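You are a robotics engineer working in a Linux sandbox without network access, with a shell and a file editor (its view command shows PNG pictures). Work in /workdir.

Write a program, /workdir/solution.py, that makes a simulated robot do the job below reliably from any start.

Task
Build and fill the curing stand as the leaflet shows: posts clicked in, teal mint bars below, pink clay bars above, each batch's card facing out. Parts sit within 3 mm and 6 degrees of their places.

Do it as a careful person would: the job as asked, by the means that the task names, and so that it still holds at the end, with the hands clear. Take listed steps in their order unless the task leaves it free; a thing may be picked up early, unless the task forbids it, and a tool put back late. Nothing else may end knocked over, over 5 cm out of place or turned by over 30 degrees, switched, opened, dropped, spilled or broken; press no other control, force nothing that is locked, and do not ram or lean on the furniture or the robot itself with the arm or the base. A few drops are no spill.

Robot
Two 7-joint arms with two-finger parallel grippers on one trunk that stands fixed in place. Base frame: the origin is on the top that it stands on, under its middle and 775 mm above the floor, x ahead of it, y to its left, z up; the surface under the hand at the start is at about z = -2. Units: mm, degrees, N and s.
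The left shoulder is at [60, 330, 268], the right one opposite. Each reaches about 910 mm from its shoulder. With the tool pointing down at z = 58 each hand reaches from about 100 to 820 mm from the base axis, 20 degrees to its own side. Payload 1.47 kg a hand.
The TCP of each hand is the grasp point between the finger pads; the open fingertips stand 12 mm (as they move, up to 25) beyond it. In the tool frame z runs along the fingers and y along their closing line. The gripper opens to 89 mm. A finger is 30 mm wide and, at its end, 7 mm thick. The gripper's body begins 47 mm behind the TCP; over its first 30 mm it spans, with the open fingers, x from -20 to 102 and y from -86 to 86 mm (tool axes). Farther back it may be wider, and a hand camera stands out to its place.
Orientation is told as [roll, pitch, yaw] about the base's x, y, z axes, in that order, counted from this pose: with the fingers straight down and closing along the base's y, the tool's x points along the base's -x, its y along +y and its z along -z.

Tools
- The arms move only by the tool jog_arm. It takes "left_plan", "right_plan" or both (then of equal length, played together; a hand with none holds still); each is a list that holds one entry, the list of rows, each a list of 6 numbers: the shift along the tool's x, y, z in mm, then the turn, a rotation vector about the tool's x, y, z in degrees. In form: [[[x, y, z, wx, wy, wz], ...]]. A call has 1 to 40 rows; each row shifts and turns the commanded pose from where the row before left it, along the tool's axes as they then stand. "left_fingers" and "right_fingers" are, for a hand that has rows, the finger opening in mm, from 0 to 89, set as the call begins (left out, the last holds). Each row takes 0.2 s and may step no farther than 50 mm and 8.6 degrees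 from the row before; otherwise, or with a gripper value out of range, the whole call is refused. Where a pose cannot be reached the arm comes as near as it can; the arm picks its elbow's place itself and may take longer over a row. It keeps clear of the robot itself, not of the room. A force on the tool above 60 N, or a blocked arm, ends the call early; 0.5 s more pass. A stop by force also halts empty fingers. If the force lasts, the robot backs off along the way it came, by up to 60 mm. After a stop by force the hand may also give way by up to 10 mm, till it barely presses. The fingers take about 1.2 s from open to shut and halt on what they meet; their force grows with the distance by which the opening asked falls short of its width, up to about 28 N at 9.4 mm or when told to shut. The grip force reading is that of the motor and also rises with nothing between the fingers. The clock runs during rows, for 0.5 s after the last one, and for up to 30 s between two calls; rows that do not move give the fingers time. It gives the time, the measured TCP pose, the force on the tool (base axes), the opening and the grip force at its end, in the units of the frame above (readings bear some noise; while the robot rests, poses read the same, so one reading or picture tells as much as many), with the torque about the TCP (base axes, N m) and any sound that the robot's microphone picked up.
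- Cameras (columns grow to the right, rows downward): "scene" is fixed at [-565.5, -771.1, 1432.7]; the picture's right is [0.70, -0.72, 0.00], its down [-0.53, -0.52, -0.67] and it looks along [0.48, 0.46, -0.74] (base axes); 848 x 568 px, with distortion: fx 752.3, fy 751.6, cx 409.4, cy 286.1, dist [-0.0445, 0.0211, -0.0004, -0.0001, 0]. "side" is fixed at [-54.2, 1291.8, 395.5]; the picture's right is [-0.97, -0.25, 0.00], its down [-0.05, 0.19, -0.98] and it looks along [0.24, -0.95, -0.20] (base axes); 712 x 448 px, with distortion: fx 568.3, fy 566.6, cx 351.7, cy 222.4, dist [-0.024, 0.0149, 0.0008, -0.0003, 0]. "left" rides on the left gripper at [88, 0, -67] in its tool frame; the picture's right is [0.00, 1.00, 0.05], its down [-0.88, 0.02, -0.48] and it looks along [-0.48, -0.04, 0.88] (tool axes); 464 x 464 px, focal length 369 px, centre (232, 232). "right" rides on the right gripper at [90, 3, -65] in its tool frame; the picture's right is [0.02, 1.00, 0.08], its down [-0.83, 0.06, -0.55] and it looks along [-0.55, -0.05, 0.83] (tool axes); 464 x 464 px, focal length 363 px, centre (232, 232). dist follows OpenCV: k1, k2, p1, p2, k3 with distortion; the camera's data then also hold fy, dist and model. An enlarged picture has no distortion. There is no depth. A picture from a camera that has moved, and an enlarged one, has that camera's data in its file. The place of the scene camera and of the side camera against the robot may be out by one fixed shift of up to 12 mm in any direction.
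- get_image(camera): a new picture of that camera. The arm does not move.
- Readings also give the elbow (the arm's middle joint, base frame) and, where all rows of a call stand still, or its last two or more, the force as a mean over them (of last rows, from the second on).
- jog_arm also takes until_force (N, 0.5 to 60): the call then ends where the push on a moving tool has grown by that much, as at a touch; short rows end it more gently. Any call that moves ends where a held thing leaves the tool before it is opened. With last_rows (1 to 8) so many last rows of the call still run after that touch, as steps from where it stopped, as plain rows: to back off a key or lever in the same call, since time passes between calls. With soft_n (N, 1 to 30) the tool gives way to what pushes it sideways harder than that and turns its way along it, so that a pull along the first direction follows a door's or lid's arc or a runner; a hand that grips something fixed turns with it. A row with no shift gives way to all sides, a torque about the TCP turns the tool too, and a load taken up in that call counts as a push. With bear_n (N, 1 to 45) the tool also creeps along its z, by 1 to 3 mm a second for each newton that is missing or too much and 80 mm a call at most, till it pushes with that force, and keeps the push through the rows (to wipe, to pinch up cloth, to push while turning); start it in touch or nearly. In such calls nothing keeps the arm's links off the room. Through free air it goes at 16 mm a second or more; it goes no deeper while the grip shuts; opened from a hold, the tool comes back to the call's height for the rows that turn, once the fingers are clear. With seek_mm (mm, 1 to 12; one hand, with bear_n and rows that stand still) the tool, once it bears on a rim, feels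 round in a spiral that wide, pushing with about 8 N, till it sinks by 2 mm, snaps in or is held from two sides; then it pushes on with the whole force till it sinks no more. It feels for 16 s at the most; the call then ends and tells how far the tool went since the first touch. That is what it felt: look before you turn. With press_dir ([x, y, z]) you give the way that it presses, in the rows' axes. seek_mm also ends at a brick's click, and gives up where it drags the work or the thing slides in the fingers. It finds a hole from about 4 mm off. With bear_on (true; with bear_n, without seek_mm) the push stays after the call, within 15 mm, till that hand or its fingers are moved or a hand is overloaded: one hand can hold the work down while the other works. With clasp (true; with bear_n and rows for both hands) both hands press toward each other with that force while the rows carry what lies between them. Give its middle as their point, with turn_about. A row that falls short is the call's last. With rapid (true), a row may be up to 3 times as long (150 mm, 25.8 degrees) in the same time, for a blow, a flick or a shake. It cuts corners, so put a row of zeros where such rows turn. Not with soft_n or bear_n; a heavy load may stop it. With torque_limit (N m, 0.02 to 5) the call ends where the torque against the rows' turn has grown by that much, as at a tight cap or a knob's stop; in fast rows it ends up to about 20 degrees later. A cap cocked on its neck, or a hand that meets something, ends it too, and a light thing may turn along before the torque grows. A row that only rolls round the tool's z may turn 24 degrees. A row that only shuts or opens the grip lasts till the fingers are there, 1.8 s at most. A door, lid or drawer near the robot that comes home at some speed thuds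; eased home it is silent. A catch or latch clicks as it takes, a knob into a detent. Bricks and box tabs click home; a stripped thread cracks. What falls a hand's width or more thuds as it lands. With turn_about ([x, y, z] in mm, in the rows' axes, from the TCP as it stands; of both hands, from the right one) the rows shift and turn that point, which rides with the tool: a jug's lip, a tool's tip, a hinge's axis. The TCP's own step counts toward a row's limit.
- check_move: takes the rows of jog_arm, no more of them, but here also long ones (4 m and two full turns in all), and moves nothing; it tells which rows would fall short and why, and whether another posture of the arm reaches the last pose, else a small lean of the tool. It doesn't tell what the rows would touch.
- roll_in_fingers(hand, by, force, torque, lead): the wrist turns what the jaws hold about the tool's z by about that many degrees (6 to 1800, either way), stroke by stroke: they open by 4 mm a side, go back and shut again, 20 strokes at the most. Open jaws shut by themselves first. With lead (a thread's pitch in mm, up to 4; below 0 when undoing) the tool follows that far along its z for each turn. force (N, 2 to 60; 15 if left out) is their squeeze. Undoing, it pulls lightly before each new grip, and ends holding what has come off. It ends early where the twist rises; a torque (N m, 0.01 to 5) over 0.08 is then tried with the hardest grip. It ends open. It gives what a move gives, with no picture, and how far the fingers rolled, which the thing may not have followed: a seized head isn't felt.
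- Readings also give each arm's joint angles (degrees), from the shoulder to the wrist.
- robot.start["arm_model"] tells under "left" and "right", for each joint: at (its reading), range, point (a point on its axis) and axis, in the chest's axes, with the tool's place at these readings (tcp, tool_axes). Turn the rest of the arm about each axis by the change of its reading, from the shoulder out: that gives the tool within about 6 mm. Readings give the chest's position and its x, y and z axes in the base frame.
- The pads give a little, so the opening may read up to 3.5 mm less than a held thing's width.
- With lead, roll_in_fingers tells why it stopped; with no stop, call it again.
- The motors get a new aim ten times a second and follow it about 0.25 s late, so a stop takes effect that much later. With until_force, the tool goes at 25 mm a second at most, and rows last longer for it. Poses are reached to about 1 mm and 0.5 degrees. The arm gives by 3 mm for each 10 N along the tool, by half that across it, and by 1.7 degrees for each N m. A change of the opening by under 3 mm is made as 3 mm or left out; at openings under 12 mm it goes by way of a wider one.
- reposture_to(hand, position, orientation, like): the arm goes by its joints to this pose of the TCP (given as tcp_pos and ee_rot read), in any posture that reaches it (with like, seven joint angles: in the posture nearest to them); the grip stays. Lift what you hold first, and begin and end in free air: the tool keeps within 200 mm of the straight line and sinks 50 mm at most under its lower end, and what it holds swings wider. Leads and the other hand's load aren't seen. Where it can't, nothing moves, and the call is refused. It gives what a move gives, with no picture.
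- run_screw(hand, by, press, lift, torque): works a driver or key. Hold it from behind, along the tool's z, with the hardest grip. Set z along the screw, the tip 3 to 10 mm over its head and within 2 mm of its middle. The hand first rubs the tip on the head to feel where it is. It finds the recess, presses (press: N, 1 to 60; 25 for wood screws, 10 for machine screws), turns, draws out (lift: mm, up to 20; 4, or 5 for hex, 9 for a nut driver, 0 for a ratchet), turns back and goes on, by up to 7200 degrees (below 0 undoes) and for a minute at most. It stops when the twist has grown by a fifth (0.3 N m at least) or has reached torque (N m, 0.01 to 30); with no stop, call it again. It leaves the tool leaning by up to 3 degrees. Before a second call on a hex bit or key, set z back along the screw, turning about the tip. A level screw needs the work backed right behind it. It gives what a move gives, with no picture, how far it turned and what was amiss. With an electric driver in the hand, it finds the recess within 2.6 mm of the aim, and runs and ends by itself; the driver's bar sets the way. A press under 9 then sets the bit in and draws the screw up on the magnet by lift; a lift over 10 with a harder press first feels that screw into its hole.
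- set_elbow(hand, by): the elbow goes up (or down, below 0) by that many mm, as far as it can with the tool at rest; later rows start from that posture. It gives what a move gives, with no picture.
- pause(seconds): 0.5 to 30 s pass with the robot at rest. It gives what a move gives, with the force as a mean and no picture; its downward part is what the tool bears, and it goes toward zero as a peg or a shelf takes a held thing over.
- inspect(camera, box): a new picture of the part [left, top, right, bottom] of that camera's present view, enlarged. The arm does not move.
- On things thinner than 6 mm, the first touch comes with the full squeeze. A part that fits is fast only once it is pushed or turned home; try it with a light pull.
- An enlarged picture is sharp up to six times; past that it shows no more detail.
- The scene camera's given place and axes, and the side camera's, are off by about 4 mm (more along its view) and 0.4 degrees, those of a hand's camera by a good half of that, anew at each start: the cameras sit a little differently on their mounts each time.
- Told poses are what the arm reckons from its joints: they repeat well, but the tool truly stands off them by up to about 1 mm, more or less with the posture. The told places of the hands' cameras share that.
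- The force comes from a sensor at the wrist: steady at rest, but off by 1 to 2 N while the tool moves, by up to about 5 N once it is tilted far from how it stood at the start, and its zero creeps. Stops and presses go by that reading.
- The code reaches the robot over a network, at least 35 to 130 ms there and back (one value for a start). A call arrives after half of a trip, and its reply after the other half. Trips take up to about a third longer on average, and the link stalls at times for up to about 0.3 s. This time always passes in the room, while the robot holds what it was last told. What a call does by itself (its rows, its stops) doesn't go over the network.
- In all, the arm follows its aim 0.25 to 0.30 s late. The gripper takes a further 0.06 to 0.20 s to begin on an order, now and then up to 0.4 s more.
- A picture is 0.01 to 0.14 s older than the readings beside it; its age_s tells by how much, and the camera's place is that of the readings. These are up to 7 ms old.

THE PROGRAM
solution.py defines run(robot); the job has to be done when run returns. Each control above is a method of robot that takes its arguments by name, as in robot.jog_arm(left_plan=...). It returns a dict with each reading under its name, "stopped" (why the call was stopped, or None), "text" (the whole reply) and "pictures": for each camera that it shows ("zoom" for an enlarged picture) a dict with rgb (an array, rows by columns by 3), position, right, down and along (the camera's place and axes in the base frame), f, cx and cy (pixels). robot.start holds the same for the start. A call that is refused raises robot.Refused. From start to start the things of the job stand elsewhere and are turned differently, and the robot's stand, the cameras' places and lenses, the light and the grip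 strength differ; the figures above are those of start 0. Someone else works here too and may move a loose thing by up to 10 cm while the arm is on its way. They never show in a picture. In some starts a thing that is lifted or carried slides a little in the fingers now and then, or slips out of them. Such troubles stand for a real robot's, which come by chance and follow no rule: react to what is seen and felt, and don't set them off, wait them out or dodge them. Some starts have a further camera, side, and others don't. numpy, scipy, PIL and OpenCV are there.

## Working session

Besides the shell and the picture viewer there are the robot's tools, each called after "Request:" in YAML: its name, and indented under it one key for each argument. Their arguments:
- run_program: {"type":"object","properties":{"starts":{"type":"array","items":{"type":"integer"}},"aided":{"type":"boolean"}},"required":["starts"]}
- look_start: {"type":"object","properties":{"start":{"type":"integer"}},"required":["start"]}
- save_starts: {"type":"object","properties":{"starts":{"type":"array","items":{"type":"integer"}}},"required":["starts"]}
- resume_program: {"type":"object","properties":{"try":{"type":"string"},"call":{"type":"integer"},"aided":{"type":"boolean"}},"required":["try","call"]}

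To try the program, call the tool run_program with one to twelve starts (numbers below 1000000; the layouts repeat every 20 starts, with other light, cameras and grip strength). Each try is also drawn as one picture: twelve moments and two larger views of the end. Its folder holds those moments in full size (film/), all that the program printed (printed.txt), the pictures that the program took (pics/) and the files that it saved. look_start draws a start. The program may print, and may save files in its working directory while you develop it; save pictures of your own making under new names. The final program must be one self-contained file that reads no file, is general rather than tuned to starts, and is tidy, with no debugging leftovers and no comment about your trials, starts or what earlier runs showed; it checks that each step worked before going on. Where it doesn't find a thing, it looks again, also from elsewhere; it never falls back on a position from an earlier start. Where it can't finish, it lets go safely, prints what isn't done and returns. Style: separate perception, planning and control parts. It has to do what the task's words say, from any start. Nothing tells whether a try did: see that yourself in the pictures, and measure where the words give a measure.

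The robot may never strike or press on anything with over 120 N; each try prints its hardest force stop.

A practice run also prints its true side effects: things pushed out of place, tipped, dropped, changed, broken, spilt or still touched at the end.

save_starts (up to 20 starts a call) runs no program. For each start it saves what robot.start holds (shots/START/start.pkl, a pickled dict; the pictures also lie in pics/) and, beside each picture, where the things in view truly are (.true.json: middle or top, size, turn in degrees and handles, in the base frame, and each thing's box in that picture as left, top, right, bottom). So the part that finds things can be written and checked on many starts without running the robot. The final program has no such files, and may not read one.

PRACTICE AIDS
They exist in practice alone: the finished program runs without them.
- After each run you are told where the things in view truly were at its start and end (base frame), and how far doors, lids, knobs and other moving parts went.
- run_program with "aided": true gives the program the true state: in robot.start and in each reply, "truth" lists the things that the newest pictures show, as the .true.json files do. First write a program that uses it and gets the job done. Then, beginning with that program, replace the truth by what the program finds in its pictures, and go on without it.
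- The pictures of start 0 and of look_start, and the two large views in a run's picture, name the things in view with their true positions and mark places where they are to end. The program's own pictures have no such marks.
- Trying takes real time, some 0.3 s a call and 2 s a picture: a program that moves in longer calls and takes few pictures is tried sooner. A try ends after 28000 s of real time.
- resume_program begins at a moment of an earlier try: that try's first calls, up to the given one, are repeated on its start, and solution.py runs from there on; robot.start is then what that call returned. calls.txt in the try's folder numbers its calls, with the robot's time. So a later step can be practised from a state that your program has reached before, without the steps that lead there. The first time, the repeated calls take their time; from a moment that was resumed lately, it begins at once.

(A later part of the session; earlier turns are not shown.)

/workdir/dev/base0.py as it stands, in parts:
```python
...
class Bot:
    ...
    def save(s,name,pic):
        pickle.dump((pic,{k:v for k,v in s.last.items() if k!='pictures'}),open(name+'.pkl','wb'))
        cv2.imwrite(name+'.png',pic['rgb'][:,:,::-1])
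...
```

```bash
cd /workdir && cat src/52_transfer.py src/34_scene.py
```

```text
# ======================================================================================
# Planning: how to take a part and how to set it down
# ======================================================================================

HOVER, LOOK = 95.0, 55.0
COLUMN_CLEARANCE = 95.0
AWKWARD, DETOUR_TOLL = 15.0, 4.0
PITCHES = (0, 10, -10, 20, -20, 30, -30, 42, -42, 55, -55, 66, -66)


def backed_off(tool, distance):
    """The pose from which the fingers come down to a grip without moving along their closing line."""
    return shift(*distance * unit(EZ - tool[2, 1] * tool[:3, 1])) @ tool


@dataclass
class Handling:
    """How far the open fingers stand off a kind of part, and how near they may come to other things."""
    taking: float
    leaving: float
    least_gap: float


HANDLING = {Bar: Handling(7.0, 3.5, 1.5), Post: Handling(7.0, 4.0, 1.5), Shelf: Handling(6.0, 3.0, -3.0),
            Card: Handling(6.0, 2.0, -3.0), WaitingCard: Handling(6.0, 2.0, -3.0), LyingCard: Handling(33.5, 2.0, -3.0)}


def handling(thing):
    return HANDLING[type(thing.shape)]


def slant(tool):
    return angle_between(tool[:3, 2], -EZ)


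def slant_cost(tool):
    return slant(tool) / 15 + max(0, slant(tool) - 50) / 4


@dataclass(eq=False)
class Reach:
    """A pose of the tool, and the posture in which the arm hovers over it."""
    tool: np.ndarray
    posture: np.ndarray
    cost: float


@dataclass(eq=False)
class Placing:
    seat: Seat
    goal: np.ndarray
    reach: Reach


@dataclass(eq=False)
class Picking:
    hand: str
    thing: Thing
    width: float
    reach: Reach
    seats: list
    cost: float


def first(results):
    return next(filter(None, results), None)


def cheapest(options, evaluate):
    """The best result for options that come with a least cost; evaluate gives a cost and a result, or None.

    The costlier the best result so far, the more further options are tried.
    """
    best, result, further = np.inf, None, 0
    for least, option in sorted(options, key=lambda entry: entry[0]):
        if least >= best or further > 6 + 4 * best:
            break
        outcome = evaluate(least, *option)
        further += result is not None
        if outcome and outcome[0] < best:
            best, result = outcome
    return result


class Planner:
    """Chooses hand, grip and seat. It counts on the other arm being parked."""

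    def __init__(self, scene, chains, shunned):
        self.scene, self.chains, self.shunned = scene, chains, shunned
        self.parked = {hand: self.parking(chain) for hand, chain in chains.items()}

    def parking(self, chain):
        """A posture with the hand high up beside the robot, and the elbow out of the other arm's way."""
        space, side = Space(chain, self.scene.obstacles(), np.zeros((0, 4))), np.sign(chain.shoulder[1])
        options = []
        for out, swing, yaw in itertools.product((400, 310, 220), side * np.array([105, 80, 130, 155]), (180, 90, -90)):
            pose = level_pose(chain.shoulder * [1, 1, 0], swing) @ tool_pose([out, 0, 380], yaw)
            posture, strain = space.posture([pose])
            options.append((strain - out / 100 - space.obstacles.gaps(pose, gripper_shape(FULL_OPENING))[0], posture))
        return min(options, key=lambda option: option[0])[1]

    def space(self, hand, obstacles):
        other = HANDS[1 - HANDS.index(hand)]
        return Space(self.chains[hand], obstacles, self.chains[other].body(self.parked[other]), (), self.shunned[hand])

    def stretch(self, hand, tool):
        """The cost of reaching far; infinite beyond the arm's length."""
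        distance = np.linalg.norm(apply(tool, -150 * EZ) - self.chains[hand].shoulder)
        return max(0.0, distance - 450) / 200 if distance < 770 else np.inf

    @staticmethod
    def tightness(tools, opening, obstacles, least_gap):
        """For each tool pose, the cost of how near the hand comes to things on its way there."""
        paths = np.array([[backed_off(tool, distance) for distance in (0, 20, 45, 70, HOVER)] for tool in tools])
        fingers, hand = (obstacles.gaps(paths, shape).reshape(len(tools), -1).min(1)
                         for shape in (finger_boxes(opening), hand_boxes(opening)))
        cost = np.maximum(0, 9 - fingers) / 4 + np.maximum(0, 22 - hand) / 8
        return np.where((fingers > least_gap) & (hand > 6), cost, np.inf)

    def grips(self, thing, obstacles):
        """Cost, tool pose and width of each grip for which the hand has room."""
        pose, lying = thing.lifted, isinstance(thing.shape, LyingCard)
        for pinch in thing.shape.pinches(pose[2, :3]):
            axis, point = pose[:3, :3] @ pinch.axis, apply(pose, pinch.point)
            if lying or abs(axis[2]) < 0.72:
                down, tools = unit(axis[2] * axis - EZ), []
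                for closing, pitch in itertools.product((axis, -axis), [0] if lying else PITCHES):
                    tips = shift(*point)
                    tips[:3, :3] = np.c_[np.cross(closing, down), closing, down]
                    lift = max(0, PAD_WIDTH / 2 * np.sin(np.radians(abs(pitch))) + 2.5 - pinch.below)
                    tools.append(tips @ nudge([0, 0, -lift, 0, pitch, 0]) @ shift(z=-fingertip_depth(pinch.width)))
                opening = min(pinch.width + 2 * handling(thing).taking, FULL_OPENING)
                for tool, cost in zip(tools, self.tightness(tools, opening, obstacles, 2.2 if lying else 1.0)):
                    if np.isfinite(cost):
                        yield cost + pinch.cost + slant_cost(tool), tool, pinch.width

    def placing(self, hand, thing, held, width, seats):
        """The best way to bring a thing, which has the pose held in the tool frame, to one of the seats."""
        obstacles, ways = self.scene.obstacles(thing), []
        strays = [box for other in self.scene.strays() if other is not thing for box in other.boxes]
        seats = [seat for seat in seats if not strays or overlap(thing.at(seat.pose).cores, strays) < -2]
        for (index, seat), turned in itertools.product(enumerate(seats), thing.shape.SYMMETRIES):
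            tool = seat.pose @ turned @ inverse(held)
            cost = index / 30 + slant_cost(tool) + self.stretch(hand, tool)
            if np.isfinite(cost) and slant(tool) < (35 if seat.rack and isinstance(thing.shape, Bar) else 75):
                ways.append((cost, seat, seat.pose @ turned, tool))
        if not ways:
            return None
        rules, space = handling(thing), self.space(hand, obstacles)
        tightness = np.maximum(*(self.tightness([way[3] for way in ways], opening, obstacles, rules.least_gap)
                                 for opening in (width, width + 2 * rules.leaving)))

        def evaluate(least, seat, goal, tool):
            posture, strain = space.posture([backed_off(tool, HOVER), tool])
            return least + strain, Placing(seat, goal, Reach(tool, posture, least + strain))

        return cheapest([(way[0] + cost, way[1:]) for way, cost in zip(ways, tightness)], evaluate)

    def picking(self, things, seats, busy_hand, whim=0.0):
        """The best way to take one of the things to one of the seats. A whim varies the choice after a failure."""
        options = []
        for thing in things:
            obstacles = self.scene.obstacles(thing)
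            for (cost, tool, width), hand in itertools.product(self.grips(thing, obstacles), HANDS):
                cost += self.stretch(hand, tool) + 0.6 * (hand != busy_hand) + whim * CHANCE.random()
                options.append((cost, (hand, thing, obstacles, tool, width)))

        def evaluate(least, hand, thing, obstacles, tool, width):
            posture, strain = self.space(hand, obstacles).posture([backed_off(tool, HOVER), tool])
            placing = posture is not None and self.placing(hand, thing, inverse(tool) @ thing.lifted, width, seats)
            if placing:
                cost = least + strain + placing.reach.cost
                return cost, Picking(hand, thing, width, Reach(tool, posture, strain), seats, cost)
            return None

        return cheapest(options, evaluate)

    def next_move(self, things, seats, busy_hand, whim):
        """A picking or a stroke that helps to bring one of the things to a seat, or None.

        A thing that cannot well be taken there is moved to a free spot for a new grip, or else drawn out into the open.
        For either, a neighbour may have to go first.
        """
        def aside(thing):
            return first(self.picking([thing], free, busy_hand, whim) for free in self.free_seats(thing))

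        def by_gripping():
            direct = self.picking(things, seats, busy_hand, whim)
            if not direct:
                return first(map(aside, things))
            thing = direct.thing
            detour = direct.cost > AWKWARD and self.picking([thing], next(self.free_seats(thing), []), busy_hand, whim)
            return detour if detour and detour.cost + DETOUR_TOLL * (1 + thing.times_taken ** 2) < direct.cost else direct

        def by_drawing():
            return first(StrokePlanner(self, thing, seats).best(busy_hand, whim) for thing in things
                         if all(seat.misfit(thing) > 4 for seat in seats))

        def making_room(other, way):
            with self.scene.without(other):
                helps = way()
            return helps and aside(other)

        distances = {other: min(np.linalg.norm((other.position - thing.position)[:2]) for thing in things)
                     for other in self.scene.things if other not in self.scene.seated + things and other.shape.FREE_STANCES}
        neighbours = [other for other in sorted(distances, key=distances.get) if distances[other] < 200]
        return first(way() or first(making_room(other, way) for other in neighbours) for way in (by_gripping, by_drawing))

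    def sidestep(self, thing):
        """The shift with which a thing is lifted away from an arm's column, if it lies near one and has room, or None."""
        ways = [(corner - chain.shoulder) * [1, 1, 0] for box in thing.boxes for corner in box.corners()
                for chain in self.chains.values()]
        away = min(ways, key=np.linalg.norm)
        lacking = COLUMN_CLEARANCE - np.linalg.norm(away)
        step = shift(*lacking * unit(away) + 12 * EZ)
        return step if lacking > 0 and self.scene.obstacles(thing).gaps(step, thing.boxes)[0] > 6 else None

    def room_at(self, spots, without=None):
        """For spots on the table, the distance to the nearest thing or foot of the robot."""
        feet = np.array([chain.shoulder[:2] for chain in self.chains.values()] + [MAST_BALLS[0, :2]])
        others = Obstacles([box for box in self.scene.obstacles(without).boxes if box is not self.scene.table])
        return np.c_[others.distances(spots + 10 * EZ), np.linalg.norm(spots[:, None, :2] - feet, axis=2) - [110, 110, 90]].min(1)

    def free_spots(self, thing):
        """Some spots on the table where a thing can rest free, if possible in easy reach."""
        scene, shoulders = self.scene, np.array([chain.shoulder for chain in self.chains.values()])
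        spots = apply(scene.ground, lattice(range(-600, 601, 25), range(-500, 201, 25), [0]))
        spots = spots[scene.area(200).distance(spots + 100 * EZ) < -60]
        room, reaches = self.room_at(spots), np.linalg.norm((spots[:, None] - shoulders)[..., :2], axis=2)
        costs = (np.maximum(abs(reaches - 460) - 180, 0).sum(1) / 100 + np.maximum(120 - room, 0) / 25
                 + np.linalg.norm(spots - thing.position, axis=1) / 1000)
        chosen = []
        for index in np.argsort(costs):
            if room[index] > 70 and len(chosen) < 8 and all(np.linalg.norm(spots[index] - spot) > 70 for spot in chosen):
                chosen.append(spots[index])
        return chosen

    def free_seats(self, thing):
        """Places for a thing on free spots; one list for each stance."""
        scene, chosen = self.scene, self.free_spots(thing)
        for stance, yaws in thing.shape.FREE_STANCES:
            middle = thing.at(stance).middle
            resting = shift(-middle[0], -middle[1], scene.floor - thing.shape.underside(stance)) @ stance
            poses = [level_pose([*spot[:2], 0], yaw) @ resting for spot in chosen for yaw in yaws]
            yield [Seat(thing.name, pose) for pose in poses if self.room_at(apply(pose, thing.shape.probes[1])).min() > 10]

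    def pressing(self, thing, point, yaws, busy_hand):
        """The hand and the reach for pressing on a point of a thing with shut fingertips, at the first yaw that suits."""
        obstacles = self.scene.obstacles(thing)
        tools = [tool_pose(point + fingertip_depth(0) * EZ, yaw) for yaw in yaws]
        costs = self.tightness(tools, 0, obstacles, 0.0) + np.arange(len(tools)) / 6

        def evaluate(least, hand, tool):
            posture, strain = self.space(hand, obstacles).posture([backed_off(tool, LOOK), tool])
            return least + strain, (hand, Reach(tool, posture, strain))

        return cheapest([(cost + 3 * (hand != busy_hand), (hand, tool)) for cost, tool in zip(costs, tools) for hand in HANDS],
                        evaluate)


# ======================================================================================
# Perception: the scene
# ======================================================================================

PARTS = {"upper shelf": (Shelf, "wood", 1), "mint bar": (Bar, "mint", 6), "clay bar": (Bar, "clay", 6),
         "post": (Post, "brown", 4), "mint card": (Card, "streak", 1), "clay card": (Card, "streak", 1)}


class Scene:
    """What is known about the table and the things on it."""

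    def __init__(self, base):
        self.base, self.scale = base, base.shape.scale
        self.ground = base.pose @ shift(z=-Base.THICKNESS * self.scale[2])
        self.floor = origin(self.ground)[2]
        self.things, self.seated, self.cups, self.clutter = [], [], [], []
        self.last_seen, self.last_held = {}, {}
        # Until the table has been surveyed, the arms keep out of all space in which something may stand.
        self.table = Box.spanning(self.ground, (-900, -700, -40), (900, 400, 135))
        self.fixtures = [Box.spanning(self.ground, (-270, front, 0), (270, 400, top)) for front, top in ((130, 230), (190, 320))]
        self.surroundings = [Box.spanning(self.ground, (-1500, 330, 0), (1500, 600, 1500))]

    def survey(self, views):
        self.table = find_table(views, self.ground)
        (left, _), (right, back) = self.extent
        self.surroundings = [Box.spanning(self.ground, (-1500, back, 0), (1500, back + 200, 1500))]
        self.surroundings += [Box.spanning(self.ground, (edge + np.sign(edge) * gap, -900, -100), (3 * edge, back, top))
                              for edge in (left, right) for gap, top in ((42, -22), (270, 160))]
        self.fixtures = find_leaflet(views, self.ground)
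        self.find_missing(views)
        self.find_missing(views, tumbled=True)
        feet = [apply(inverse(self.ground) @ post.pose, -Post.LENGTH * self.scale * EZ) for post in self.named("post")
                if post.pose[2, 2] > 0.7]
        self.cups = [Box.spanning(self.ground @ shift(*foot[:2]), *Post.CUP * self.scale) for foot in feet]
        self.clutter = find_clutter(views, self.area(170), self.screens() + [cup.grown(10) for cup in self.cups])

    @property
    def extent(self):
        """The table's near left and far right corners in the ground frame."""
        return apply(inverse(self.ground), self.table.corners())[[0, -1], :2]

    def named(self, name):
        return [thing for thing in self.things if thing.name == name]

    def seats(self, name):
        """The places that the leaflet shows for the parts of that name."""
        racks = self.named("upper shelf") if name.startswith("clay") else [self.base]
        points, depth = {Bar: (lattice(Rack.POCKETS, [0], [Rack.POCKET_FLOOR + Bar.HEIGHT / 2]), Rack.POCKET_DEPTH),
                         Card: (lattice([0], [Rack.SLOT_LINE], [Rack.SLOT_FLOOR]), Rack.SLOT_MOUTH - Rack.SLOT_FLOOR),
                         Post: (Rack.CORNERS + Post.LENGTH * EZ, Base.SOCKET_DEPTH),
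                         Shelf: (lattice([0], [0], [Post.LENGTH]), Post.PIN_LENGTH)}[PARTS[name][0]]
        return [Seat(name, rack.pose @ shift(*point * self.scale), rack, depth * self.scale[2])
                for rack in racks for point in points]

    def missing(self):
        """How many things of each name have no known place."""
        counts = {name: count - len(self.named(name)) for name, (_, _, count) in PARTS.items()}
        return {name: count for name, count in counts.items() if count > 0}

    def obstacles(self, without=None):
        things = [self.base] + [thing for thing in self.things if thing is not without]
        return Obstacles([self.table] + self.surroundings + self.fixtures + self.cups + self.clutter
                         + [box for thing in things for box in thing.boxes])

    @contextmanager
    def without(self, thing):
        """The scene as it would be if the thing were gone."""
        self.things.remove(thing)
        yield
        self.things.append(thing)

    def screens(self, without=None):
        things = [thing for thing in [self.base] + self.things if thing is not without]
        return self.fixtures + [box for thing in things for box in thing.screens]

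    def area(self, height, around=None, rim=-12):
        """The space over the table, or over its part around a point."""
        low, high = self.extent + [[-rim], [rim]]
        if around is not None:
            middle = np.clip(apply(inverse(self.ground), around)[:2], low, high)
            low, high = np.maximum(low, middle - 230), np.minimum(high, middle + 230)
        return Box.spanning(self.ground, (*low, -4), (*high, height))

    def bears(self, thing, slack=0.0):
        """Whether a thing rests on the table or on another thing, rather than in it or in the air."""
        height = thing.shape.underside(thing.pose) - self.floor
        if thing.pose[2, 2] < 0.7 and overlap(thing.boxes, [Box(cup.pose, 0.4 * cup.size) for cup in self.cups]) > slack:
            return False
        return height > -5 - slack and (height < 20 or overlap(thing.boxes, self.screens(thing)) > -4 - slack)

    def strays(self):
        """The things that have come to lie on the stand without being in a seat, the uppermost first."""
        stand = Box.spanning(self.base.pose, *np.array([(-165, -58, 0), (165, 42, 200)]) * self.scale)
        things = [thing for thing in self.things if thing not in self.seated and overlap(thing.boxes, [stand]) > 0]
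        return sorted(things, key=lambda thing: -thing.middle[2])

    def find_missing(self, views, around=None, tumbled=False):
        for name, count in self.missing().items():
            shape, colour, _ = PARTS[name]
            kind = Thing(name, shape(self.scale), colour)
            if shape is Card and tumbled:
                self.find_fallen_card(kind, views, around)
            elif shape is Card:
                self.find_waiting_cards(views, around)
            elif tumbled:
                self.add(search(kind, views, self.area(260, around), None, self, count))
            else:
                floor = self.floor + shape.PERCH * self.scale[2]
                self.add(search(kind, views, self.area(shape.HEADROOM, around), floor, self, count))

    def find_waiting_cards(self, views, around):
        kind = Thing("card", WaitingCard(self.scale), "streak")
        names = [name for name in self.missing() if PARTS[name][0] is Card and name not in self.last_held]
        for found in search(kind, views, self.area(70, around), self.floor, self, len(names)) if names else []:
            batch, pose = read_card(found, views, self.screens())
            if f"{batch} card" in names and not self.named(f"{batch} card"):
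                self.add([Thing(f"{batch} card", found.shape, found.colour, pose)])

    def find_fallen_card(self, kind, views, around):
        """Looks for a card that has been in the fingers: upright, lying on the table, or anyhow."""
        lying, screens, rated = Thing(kind.name, LyingCard(self.scale), "card"), self.screens(), []
        floors = self.floor + np.array([0, 5, 11, 18, 28, 118]) * self.scale[2]
        for sought, floor in [(kind, floor) for floor in floors] + [(lying, self.floor), (lying, None)]:
            if kind.name in self.last_held and (floor is not None or not rated):
                for found in search(sought, views, self.area(260, around, 25), floor, self, 1):
                    batch, pose = read_card(found, views, screens, self.last_held[kind.name])
                    rating = support(found, views, screens)
                    if f"{batch} card" == kind.name or (not batch and pose[2, 1] > 0.7 and rating > 0.8):
                        rated.append((rating, (lying if abs(pose[2, 1]) > 0.7 else kind).at(pose)))
        self.add(best_apart(rated, screens, 0.5)[:1])

    def add(self, things):
        """Notes things that were found, and drops the clutter that they had been taken for."""
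        self.things += things
        for thing in things:
            self.clutter = [box for box in self.clutter if np.linalg.norm((origin(box.pose) - thing.middle)[:2]) > 30]

    def is_roofed(self, thing):
        """Whether a thing is part of the stand and has the upper shelf over it."""
        return thing in self.seated and any(shelf in self.seated and thing.position[2] < shelf.position[2] + 2
                                            for shelf in self.named("upper shelf") if shelf is not thing)

    def confirm(self, thing, views, needed=0.5):
        """Updates the place of a thing that the views should show, or forgets it if it is not there."""
        screens = self.screens(thing)
        views = [view for view in views if in_sight(thing, view, screens) > 0.3]
        if len(views) < 1 + (thing in self.seated) or self.is_roofed(thing):
            return
        rating, fitted = best_fit(thing, views, screens, (thing.shape.RESTING, LOOSE if len(views) > 1 else ASKEW))
        if thing in self.seated:
            in_place = staying(thing, views, screens)
            if in_place > 0.45 or (rating < max(in_place + 0.4, 0.7) and presence(thing, views) > -0.2):
                return
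            self.seated.remove(thing)
        if rating < needed:
            self.lose(thing)
        elif rating > 0.45:
            thing.pose = fitted.pose

    def lose(self, thing):
        self.things.remove(thing)
        self.last_seen[thing.name] = thing.position
        if thing.name in self.last_held:
            self.last_held[thing.name] = thing.pose

    def take(self, thing):
        """Notes that a thing has left its place."""
        if isinstance(thing.shape, WaitingCard):
            self.fixtures += [box.moved(thing.pose) for box in thing.shape.block_walls]
        shape, thing.colour, _ = PARTS[thing.name]
        thing.shape, self.last_held[thing.name] = shape(self.scale), thing.pose
        thing.times_taken += 1
        self.things.remove(thing)
```

```bash
cd /workdir && ls runs | tail -20; ls runs/043_start201 | head -50; cat dev/t_case.py; cat dev/t_why.py; grep -n "" runs/043_start201/printed.txt | tail -60 | cut -c1-220
```

```text
041_start204
041_start205
041_start209
041_start214
041_start218
041_start219
042_start301
042_start302
042_start305
042_start309
042_start314
042_start316
042_start318
042_start319
043_start200
043_start201
043_start207
043_start212
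043_start214
043_start218
calls.txt
f001.jpg
f001.pkl
f008.jpg
f008.pkl
f009.jpg
f009.pkl
f010.jpg
f010.pkl
f011.jpg
f011.pkl
f012.jpg
f012.pkl
f013.jpg
f013.pkl
f014.jpg
f014.pkl
f015.jpg
f015.pkl
f016.jpg
f016.pkl
f017.jpg
f017.pkl
f018.jpg
f018.pkl
f019.jpg
f019.pkl
f020.jpg
f020.pkl
f029.jpg
f029.pkl
f030.jpg
f030.pkl
f031.jpg
f031.pkl
f032.jpg
f032.pkl
f033.jpg
f033.pkl
f034.jpg
f034.pkl
f035.jpg
f035.pkl
f036.jpg
f036.pkl
f037.jpg
f037.pkl
f038.jpg
f038.pkl
f039.jpg
exec(open('/workdir/dev/lib.py').read())
ims=[]
for c in sys.argv[1:]:
    S,V,around=load(c+'.pkl'); S=upgrade(S); n=len(S.things); m=S.missing()
    t=time.process_time()
    for tb in (False,True): S.find_missing(V,around,tb)
    new=S.things[n:]
    print(c,m,'->',S.missing(),'%.1fs'%(time.process_time()-t))
    for x in new: print('   ',x.name,step_between(S.base.pose,x.pose),'sup %.2f'%support(x,V,S.screens(x)),'misfit %.1f'%min([s.misfit(x) for s in S.seats(x.name)]+[99]))
    for v in (V+V)[:4]:
        im=overlay(v,new,1.2); c0=(v.project(around if around is not None else S.base.position)*1.2).astype(int); h=160
        c0=np.clip(c0,h,556-h); ims.append(im[c0[1]-h:c0[1]+h,c0[0]-h:c0[0]+h])
sheet(ims,4)
exec(open('/workdir/dev/lib.py').read())
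_ba=best_apart
for c in sys.argv[1:]:
    S,V,around=load(c+'.pkl'); S=upgrade(S); print(c,'leaflet',apply(inverse(S.ground),S.fixtures[0].corners())[[0,1,4,5]].round().tolist())
    def best_apart(rated,solids,least):
        if least==LIKELY:
            for r,t in sorted(rated,key=lambda e:-e[0])[:3]: print('   %.2f'%r,apply(inverse(S.ground),t.position),t.pose[2,:3],'ov %.1f'%overlap(t.cores,solids),'fix %.1f'%overlap(t.cores,S.fixtures),'sup %.2f'%support(t,V,solids))
            print('   --')
        return _ba(rated,solids,least)
    for tb in (False,True): S.find_missing(V,around,tb)
184:   fit74 draw post 1 0.71 [-0.4  1.  -0.4 -0.5  0.   0. ] 
185:   touch touch rest [ 0.8 -0.3 12.9] F [ 0.3 -0.3 -0.1] w 28.1
186:   fit75 draw post 1 0.00 [ 0.   6.4 -0.3 -3.9  0.  -0. ] 
187:   fit76 update clay bar 4 0.92 [-0.1  0.3 -0.9 -0.   0.  -0.6] 
188:  saved s077
189:  searched 4 [565.8 527.3  30.7] False missing {}
190:  searched 4 [565.8 527.3  30.7] True missing {}
191:DRAW post left [556.7 276.7  -1. ] > [556.9 437.2  -1.9] turn 0 slant 0 call 558 t 983.6
192:   fit78 draw post 1 0.66 [ 0.3  1.6 -0.5 -1.3 -0.   0. ] 
193:   touch touch rest [ 0.2  0.4 11.8] F [-0.1 -0.5 -0.1] w 28.3
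194:   fit79 draw post 1 0.00 [ 0.   4.   1.8  1.  -0.   0. ] 
195:   fit80 update clay bar 4 0.89 [ 0.1 -0.1  0.7  0.  -0.1  0.2] 
196:  saved s081
197:  searched 4 [561.5 491.7  30.7] False missing {}
198:  searched 4 [561.5 491.7  30.7] True missing {}
199:DRAW post left [556.1 276.8  -2.5] > [556.8 437.2  -1.9] turn -180 slant 0 call 583 t 1031.0
200:   fit82 draw post 1 0.58 [-0.9  0.8  0.4  0.1  0.  -0. ] 
201:   touch touch rest [ 0.6  0.4 13.3] F [-0.9 -0.5  2.1] w 28.1
202:   fit83 draw post 1 0.00 [-0.   2.  -6.5  2.7  0.   0. ] 
203:   fit84 update clay bar 4 0.88 [-0.2 -0.  -0.7  0.   0.  -0.4] 
204:  saved s085
205:  searched 4 [561.6 491.2  30.7] False missing {}
206:  searched 4 [561.6 491.2  30.7] True missing {}
207:DRAW post left [549.9 281.5  -2.9] > [586.2 518.7  -1.9] turn 0 slant 0 call 608 t 1079.3
208:   fit86 draw post 1 0.71 [-1.1 -0.9  0.1 -0.4  0.   0. ] 
209:   touch touch rest [-0.3 -0.5 13.4] F [ 0.1 -0.3  0.1] w 28.3
210:   fit87 draw post 1 0.00 [ 0.   1.8  0.8  5.4 -0.  -0. ] 
211:   fit88 update clay bar 4 0.91 [ 0.2  0.4  0.6  0.  -0.   0.1] 
212:  saved s089
213:  searched 4 [594.8 573.2  30.7] False missing {'post': 1}
214:  searched 4 [594.8 573.2  30.7] True missing {'post': 1}
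215:   fit90 update upper shelf 6 0.72 [-0.6  0.   0.8 -0.1 -0.1 -0.1] 
216:   fit91 update clay bar 3 0.92 [-0.1 -0.7  0.5 -0.   0.   0.2] 
217:   fit92 update clay bar 5 0.87 [ 1.1  0.4  1.2 -0.1 -0.1 -0. ] 
218:   fit93 update clay bar 5 0.79 [-0.9 -0.4  0.9  0.   0.2 -0.3] 
219:   fit94 update clay bar 4 0.86 [ 0.4 -0.1  0.3  0.  -0.   0.1] 
220:   fit95 update clay bar 3 0.75 [-0.5 -0.6  2.3 -0.   0.1  0.2] 
221:   fit96 update clay card 5 0.86 [-0.5 -0.2 -0.3  0.5 -0.   0.1] 
222:   fit97 update mint bar 5 0.78 [ 0.4  0.5 -1.7 -0.1  0.2 -0.8] 
223:   fit98 update mint bar 5 0.75 [ 1.   1.  -0.7  0.1  0.2 -0.4] 
224:   fit99 update mint bar 4 0.71 [-1.6  0.1 -1.5 -0.  -0.  -0.3] 
225:   fit100 update mint bar 3 0.79 [-1.4  0.1  0.1  0.   0.1  0.1] 
226:   fit101 update mint bar 4 0.71 [-0.7  2.1 -0.7 -0.  -0.1  0.2] 
227:   fit102 update mint bar 5 0.72 [ 0.2 -1.5 -0.6  0.   0.1 -0.1] 
228:   fit103 update mint card 4 0.82 [-0.9  0.3 -0.4 -0.1 -0.1 -0.6] 
229:   fit104 update post 4 0.74 [  0.2   0.9   0.   -0.1   0.4 -16.9] 
230:   fit105 update post 5 0.80 [  0.7  -0.6  -1.   -0.    0.1 -27.7] 
231:   fit106 update post 3 0.80 [ -0.   -1.4  -0.4  -0.1  -0.1 -23.4] 
232:   fit107 update clay bar 5 0.87 [-0.1  0.5 -2.1 -0.   0.1 -0.2] 
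233:  saved s108
234:  searched 10 None False missing {}
235:  searched 10 None True missing {}
236:DRAW post left [552.7 286.8  -2.4] > [586.8 524.4  -1.9] turn 0 slant 0 call 663 t 1170.6
237:   fit109 draw post 1 0.70 [-0.7  0.4  0.1 -0.7  0.   0. ] 
238:   touch touch rest [ 0.3  0.1 13.1] F [ 0.4 -0.5 -0.2] w 27.6
239:   fit110 draw post 1 0.00 [ 0.   3.5  0.2  5.9 -0.  -0. ] 
240:Not done: 1 x post, 1 x upper shelf, 6 x clay bar, 1 x clay card.
241:TILTS [('upper shelf', 0), ('mint soap bar', 180), ('mint card', 2), ('clay soap bar', 0), ('clay card', 0), ('shelf post', 0)]
242:END t 1212.1 real 1326 cpu 102 ['291720']
243:                                                                                                                                                                                                                        
```

```bash
cd /workdir && ls runs/043_start201 | grep -v '^f' ; ls runs/043_start201/film; python3 - <<'E'
from PIL import Image
import glob
fs=['runs/043_start201/f%03d.jpg'%i for i in (62,63,66,67,78,79)]
import os
ims=[Image.open(f) for f in fs if os.path.exists(f)]
print([i.size for i in ims])
W=sum(i.size[0] for i in ims[:3]); H=ims[0].size[1]
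s=Image.new('RGB',(W,2*H))
for k,i in enumerate(ims): s.paste(i,((k%3)*ims[0].size[0],(k//3)*H))
s.save('v/a.png')
E
cat src/54_stroke.py
```

```text
calls.txt
log.pkl
pics
printed.txt
s007.pkl
s028.pkl
s054.pkl
s065.pkl
s069.pkl
s073.pkl
s077.pkl
s081.pkl
s085.pkl
s089.pkl
s108.pkl
solution.py
state0094.pkl
state0111.pkl
state0150.pkl
state0175.pkl
state0193.pkl
state0213.pkl
state0246.pkl
state0264.pkl
state0288.pkl
state0307.pkl
state0348.pkl
state0366.pkl
state0410.pkl
state0440.pkl
state0468.pkl
state0479.pkl
state0502.pkl
state0522.pkl
state0542.pkl
state0567.pkl
state0592.pkl
state0617.pkl
survey.pkl
00_0s.png
01_39s.png
02_77s.png
03_144s.png
04_200s.png
05_288s.png
06_447s.png
07_616s.png
08_805s.png
09_949s.png
10_1121s.png
11_1212s.png
[(464, 464), (464, 464), (464, 464), (464, 464), (464, 464), (464, 464)]
# ======================================================================================
# Planning: drawing a part to where it can be gripped
# ======================================================================================

@dataclass(eq=False)
class Stroke:
    """The fingertips take a thing along from its start to its goal, while the tool goes from its reach to the end."""
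    hand: str
    thing: Thing
    opening: float
    reach: Reach
    end: np.ndarray
    start: np.ndarray
    goal: np.ndarray


class StrokePlanner:
    """Finds a straight stroke toward a free spot or, for a card, toward a place where it overhangs the table's edge."""
    CELL, OPENING, PLAY = 15.0, 28.0, 2.5

    def __init__(self, planner, thing, seats):
        self.planner, self.scene, self.thing = planner, planner.scene, thing
        self.obstacles = self.scene.obstacles(thing)
        self.goals, self.angle = self.overhangs(seats) if isinstance(thing.shape, Card) else (planner.free_spots(thing), 0.0)

    def overhangs(self, seats):
        """The spots along the table's sides from which the card can be taken to a seat, and the turn that it needs."""
        scene, thing, options = self.scene, self.thing, []
        ys = [*range(-400, 201, 50), apply(inverse(scene.ground), thing.middle)[1]]
        for yaw in (0, 180):
            flat = turn(z=yaw) @ turn(x=90 * np.sign(thing.pose[2, 1]))
            cards = [Thing(thing.name, LyingCard(scene.scale), "card", scene.ground @ shift(*spot) @ flat)
                     for spot in lattice(scene.extent[:, 0] + [7, -7], ys, [1])]
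            with scene.without(thing):
                spots = [card.middle for card in cards
                         if self.planner.room_at(card.middle[None])[0] > 40 and self.planner.picking([card], seats, None)]
            angle = wrap(heading(cards[0].pose[:3, 0]) - heading(thing.pose[:3, 0]))
            nearest = min((np.linalg.norm(spot - thing.middle) for spot in spots), default=np.inf)
            options.append((nearest + abs(angle), spots, angle))
        return min(options, key=lambda option: option[0])[1:]

    def way_lengths(self, points):
        """How far it is from each point to a goal, with narrow ways counting more."""
        low, high = self.scene.extent
        xs, ys = (np.arange(start, end + self.CELL, self.CELL) for start, end in zip(low, high))
        spots = apply(self.scene.ground, lattice(xs, ys, [0]))
        tolls = self.CELL * np.interp(self.planner.room_at(spots, self.thing), [15, 30, 50], [12, 2, 1]).reshape(len(xs), -1)
        lengths = np.min([np.linalg.norm(spots - spot, axis=1) for spot in self.goals], 0).reshape(tolls.shape)
        lengths[lengths > 2 * self.CELL] = 1e6
        for _ in xs:
            lengths = np.minimum(lengths, ndimage.minimum_filter(lengths, 3) + tolls)
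        cells = (apply(inverse(self.scene.ground), points)[:, :2] - low) / self.CELL
        return ndimage.map_coordinates(lengths, cells.T, order=1, mode="nearest")

    def moves(self):
        """Level ways for the thing, each with a turn and the angle that is then still to be turned."""
        thing, angle = self.thing, self.angle
        if isinstance(thing.shape, Post):
            ways = apply(turn(z=heading(thing.pose[:3, 2])), lattice(np.arange(-240, 241, 40), (-12, 0, 12), [0]))
        else:
            ways = [apply(turn(z=angle), length * EX) for angle in range(0, 360, 15) for length in (0, 25, 50, 100, 170, 260)]
        inner = self.scene.area(600, rim=-45)
        ways = [way for way in np.unique(ways, axis=0) if inner.distance(thing.middle + way + 20 * EZ) < 0]
        if isinstance(thing.shape, LyingCard):
            ways += [(spot - thing.middle) * [1, 1, 0] for spot in self.goals if 2 < np.linalg.norm(spot - thing.middle) < 200]
        for way in ways:
            for turned in {np.clip(angle, -most, most) for most in (0, 45, 100)}:
                at_brink = inner.distance(thing.middle + way + 20 * EZ) > 0
                if (way.any() or abs(turned) > 3) and (not at_brink or (turned == angle and abs(angle) < 45)):
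                    yield way, turned, abs(angle - turned)

    def drawn(self, pose, way, angle):
        """The poses along a stroke for what starts at this one."""
        return [shift(*share * way) @ turn_about(self.thing.middle, z=share * angle) @ pose for share in np.linspace(0, 1, 11)]

    def settled(self, pose):
        """The pose that the thing has when it comes down from this one to lie on the table."""
        up = max(np.r_[pose[:3, :3].T, -pose[:3, :3].T], key=lambda axis: axis[2])
        pose = turn_about(self.thing.at(pose).middle, *unit(np.cross(up, EZ)) * angle_between(up, EZ)) @ pose
        return raised(pose, self.scene.floor - self.thing.shape.underside(pose))

    def is_free(self, way, angle):
        """Whether the thing runs into nothing that it does not already touch."""
        gaps = self.obstacles.gaps(self.drawn(raised(self.thing.pose, 4), way, angle), self.thing.shape.boxes)
        return gaps.min() > min(gaps[0] - 1, 2)

    def on_top(self):
        """The opening, and costs and tool poses for setting both fingertips on the thing, in line with its length."""
        thing, box = self.thing, self.thing.boxes[0]
        longest = np.argmax(box.size * (1 - abs(box.pose[2, :3])))
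        length, spare = box.pose[:3, longest], (box.size[longest] - self.OPENING) / 2 - 8
        top = thing.middle + np.min(box.size / 2 / np.maximum(abs(box.pose[2, :3]), 0.01)) * EZ
        tips = [(pitch, np.sign(pitch) * PAD_WIDTH / 2) for pitch in PITCHES[:9]]
        tips += itertools.product(PITCHES[:5 if isinstance(thing.shape, Post) else 1], (10, -10))
        return self.OPENING, [(4 * isinstance(thing.shape, Card) + abs(pitch) / 8 + abs(aside) / 20 + abs(along),
                               tool_pose(top + along * spare * length, heading(length) + turned, pitch)
                               @ shift(aside, 0, -fingertip_depth(self.OPENING)))
                              for (pitch, aside), turned, along in itertools.product(tips, (90, -90), (0, 1, -1))]

    def astride(self, axis):
        """The same for setting the fingertips on the table at both ends of a flat card, with some play."""
        opening, yaw = self.thing.boxes[0].size[axis] + 2 * self.PLAY, heading(self.thing.pose[:3, axis])
        position = [*self.thing.middle[:2], self.scene.floor + fingertip_depth(opening)]
        return opening, [(0.0, tool_pose(position, yaw + turned)) for turned in (90, -90)]

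    def touches(self):
        """Cost, hand, tool pose and opening of the best ways to begin a stroke."""
        flat = isinstance(self.thing.shape, LyingCard) and self.thing.middle[2] < self.scene.floor + 4
        for opening, ways in [self.on_top()] + [self.astride(axis) for axis in (0, 2) if flat]:
            tightness = self.planner.tightness([raised(tool, 6) for _, tool in ways], opening, self.obstacles, 0.0)
            ways = sorted(((cost + extra, tool) for (cost, tool), extra in zip(ways, tightness) if np.isfinite(extra)),
                          key=lambda way: way[0])
            for hand in HANDS:
                space = self.planner.space(hand, self.obstacles)
                yield from itertools.islice(((cost, hand, tool, opening) for cost, tool in ways
                                             if np.isfinite(space.posture([raised(tool, HOVER), tool])[1])), 8)

    def follows(self, tool, opening, way, angle):
        """A card slips under fingertips, and fingers astride it can only turn it or push it along their closing line."""
        if opening == self.OPENING:
            return not isinstance(self.thing.shape, Card) or np.linalg.norm(way) < 60
        return not way.any() or (abs(angle) < 15 and abs(unit(way) @ tool[:3, 1]) > 0.93)

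    def best(self, busy_hand, whim):
        thing, planner = self.thing, self.planner
        moves = [move for move in self.moves() if self.is_free(*move[:2])] if self.goals else []
        if not moves:
            return None
        now, *then = self.way_lengths(thing.middle + np.array([np.zeros(3)] + [move[0] for move in moves]))
        gains = [(now - length) / 30 + abs(turned) / 25 + 3 * (length < self.CELL and not rest)
                 for length, (_, turned, rest) in zip(then, moves)]
        options = [(max(gains) - gain + cost + 0.6 * (hand != busy_hand) + whim * CHANCE.random(), (hand, *touch, *move[:2]))
                   for (cost, hand, *touch), (gain, move) in itertools.product(self.touches(), zip(gains, moves))
                   if gain > 0.3 and self.follows(*touch, *move[:2])]

        def evaluate(least, hand, tool, opening, way, angle):
            # A post rolls sideways under the fingers, and only half as far as they go.
            rolled = (way - way @ thing.pose[:3, 2] * thing.pose[:3, 2]) * [1, 1, 0] * isinstance(thing.shape, Post)
            tools = self.drawn(tool, way + rolled, angle)
            tightness = planner.tightness([raised(pose, 6) for pose in tools], opening, self.obstacles, 0.0).max()
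            if not np.isfinite(tightness + planner.stretch(hand, tools[-1])):
                return None
            poses = [raised(tool, HOVER), *tools[::2], raised(tools[-1], HOVER)]
            posture, strain = planner.space(hand, self.obstacles).posture(poses)
            goal = self.settled(self.drawn(thing.pose, way, angle)[-1])
            stroke = Stroke(hand, thing, opening, Reach(tool, posture, strain), tools[-1], thing.pose, goal)
            return least + tightness / 2 + strain, stroke

        return cheapest(options, evaluate)
```

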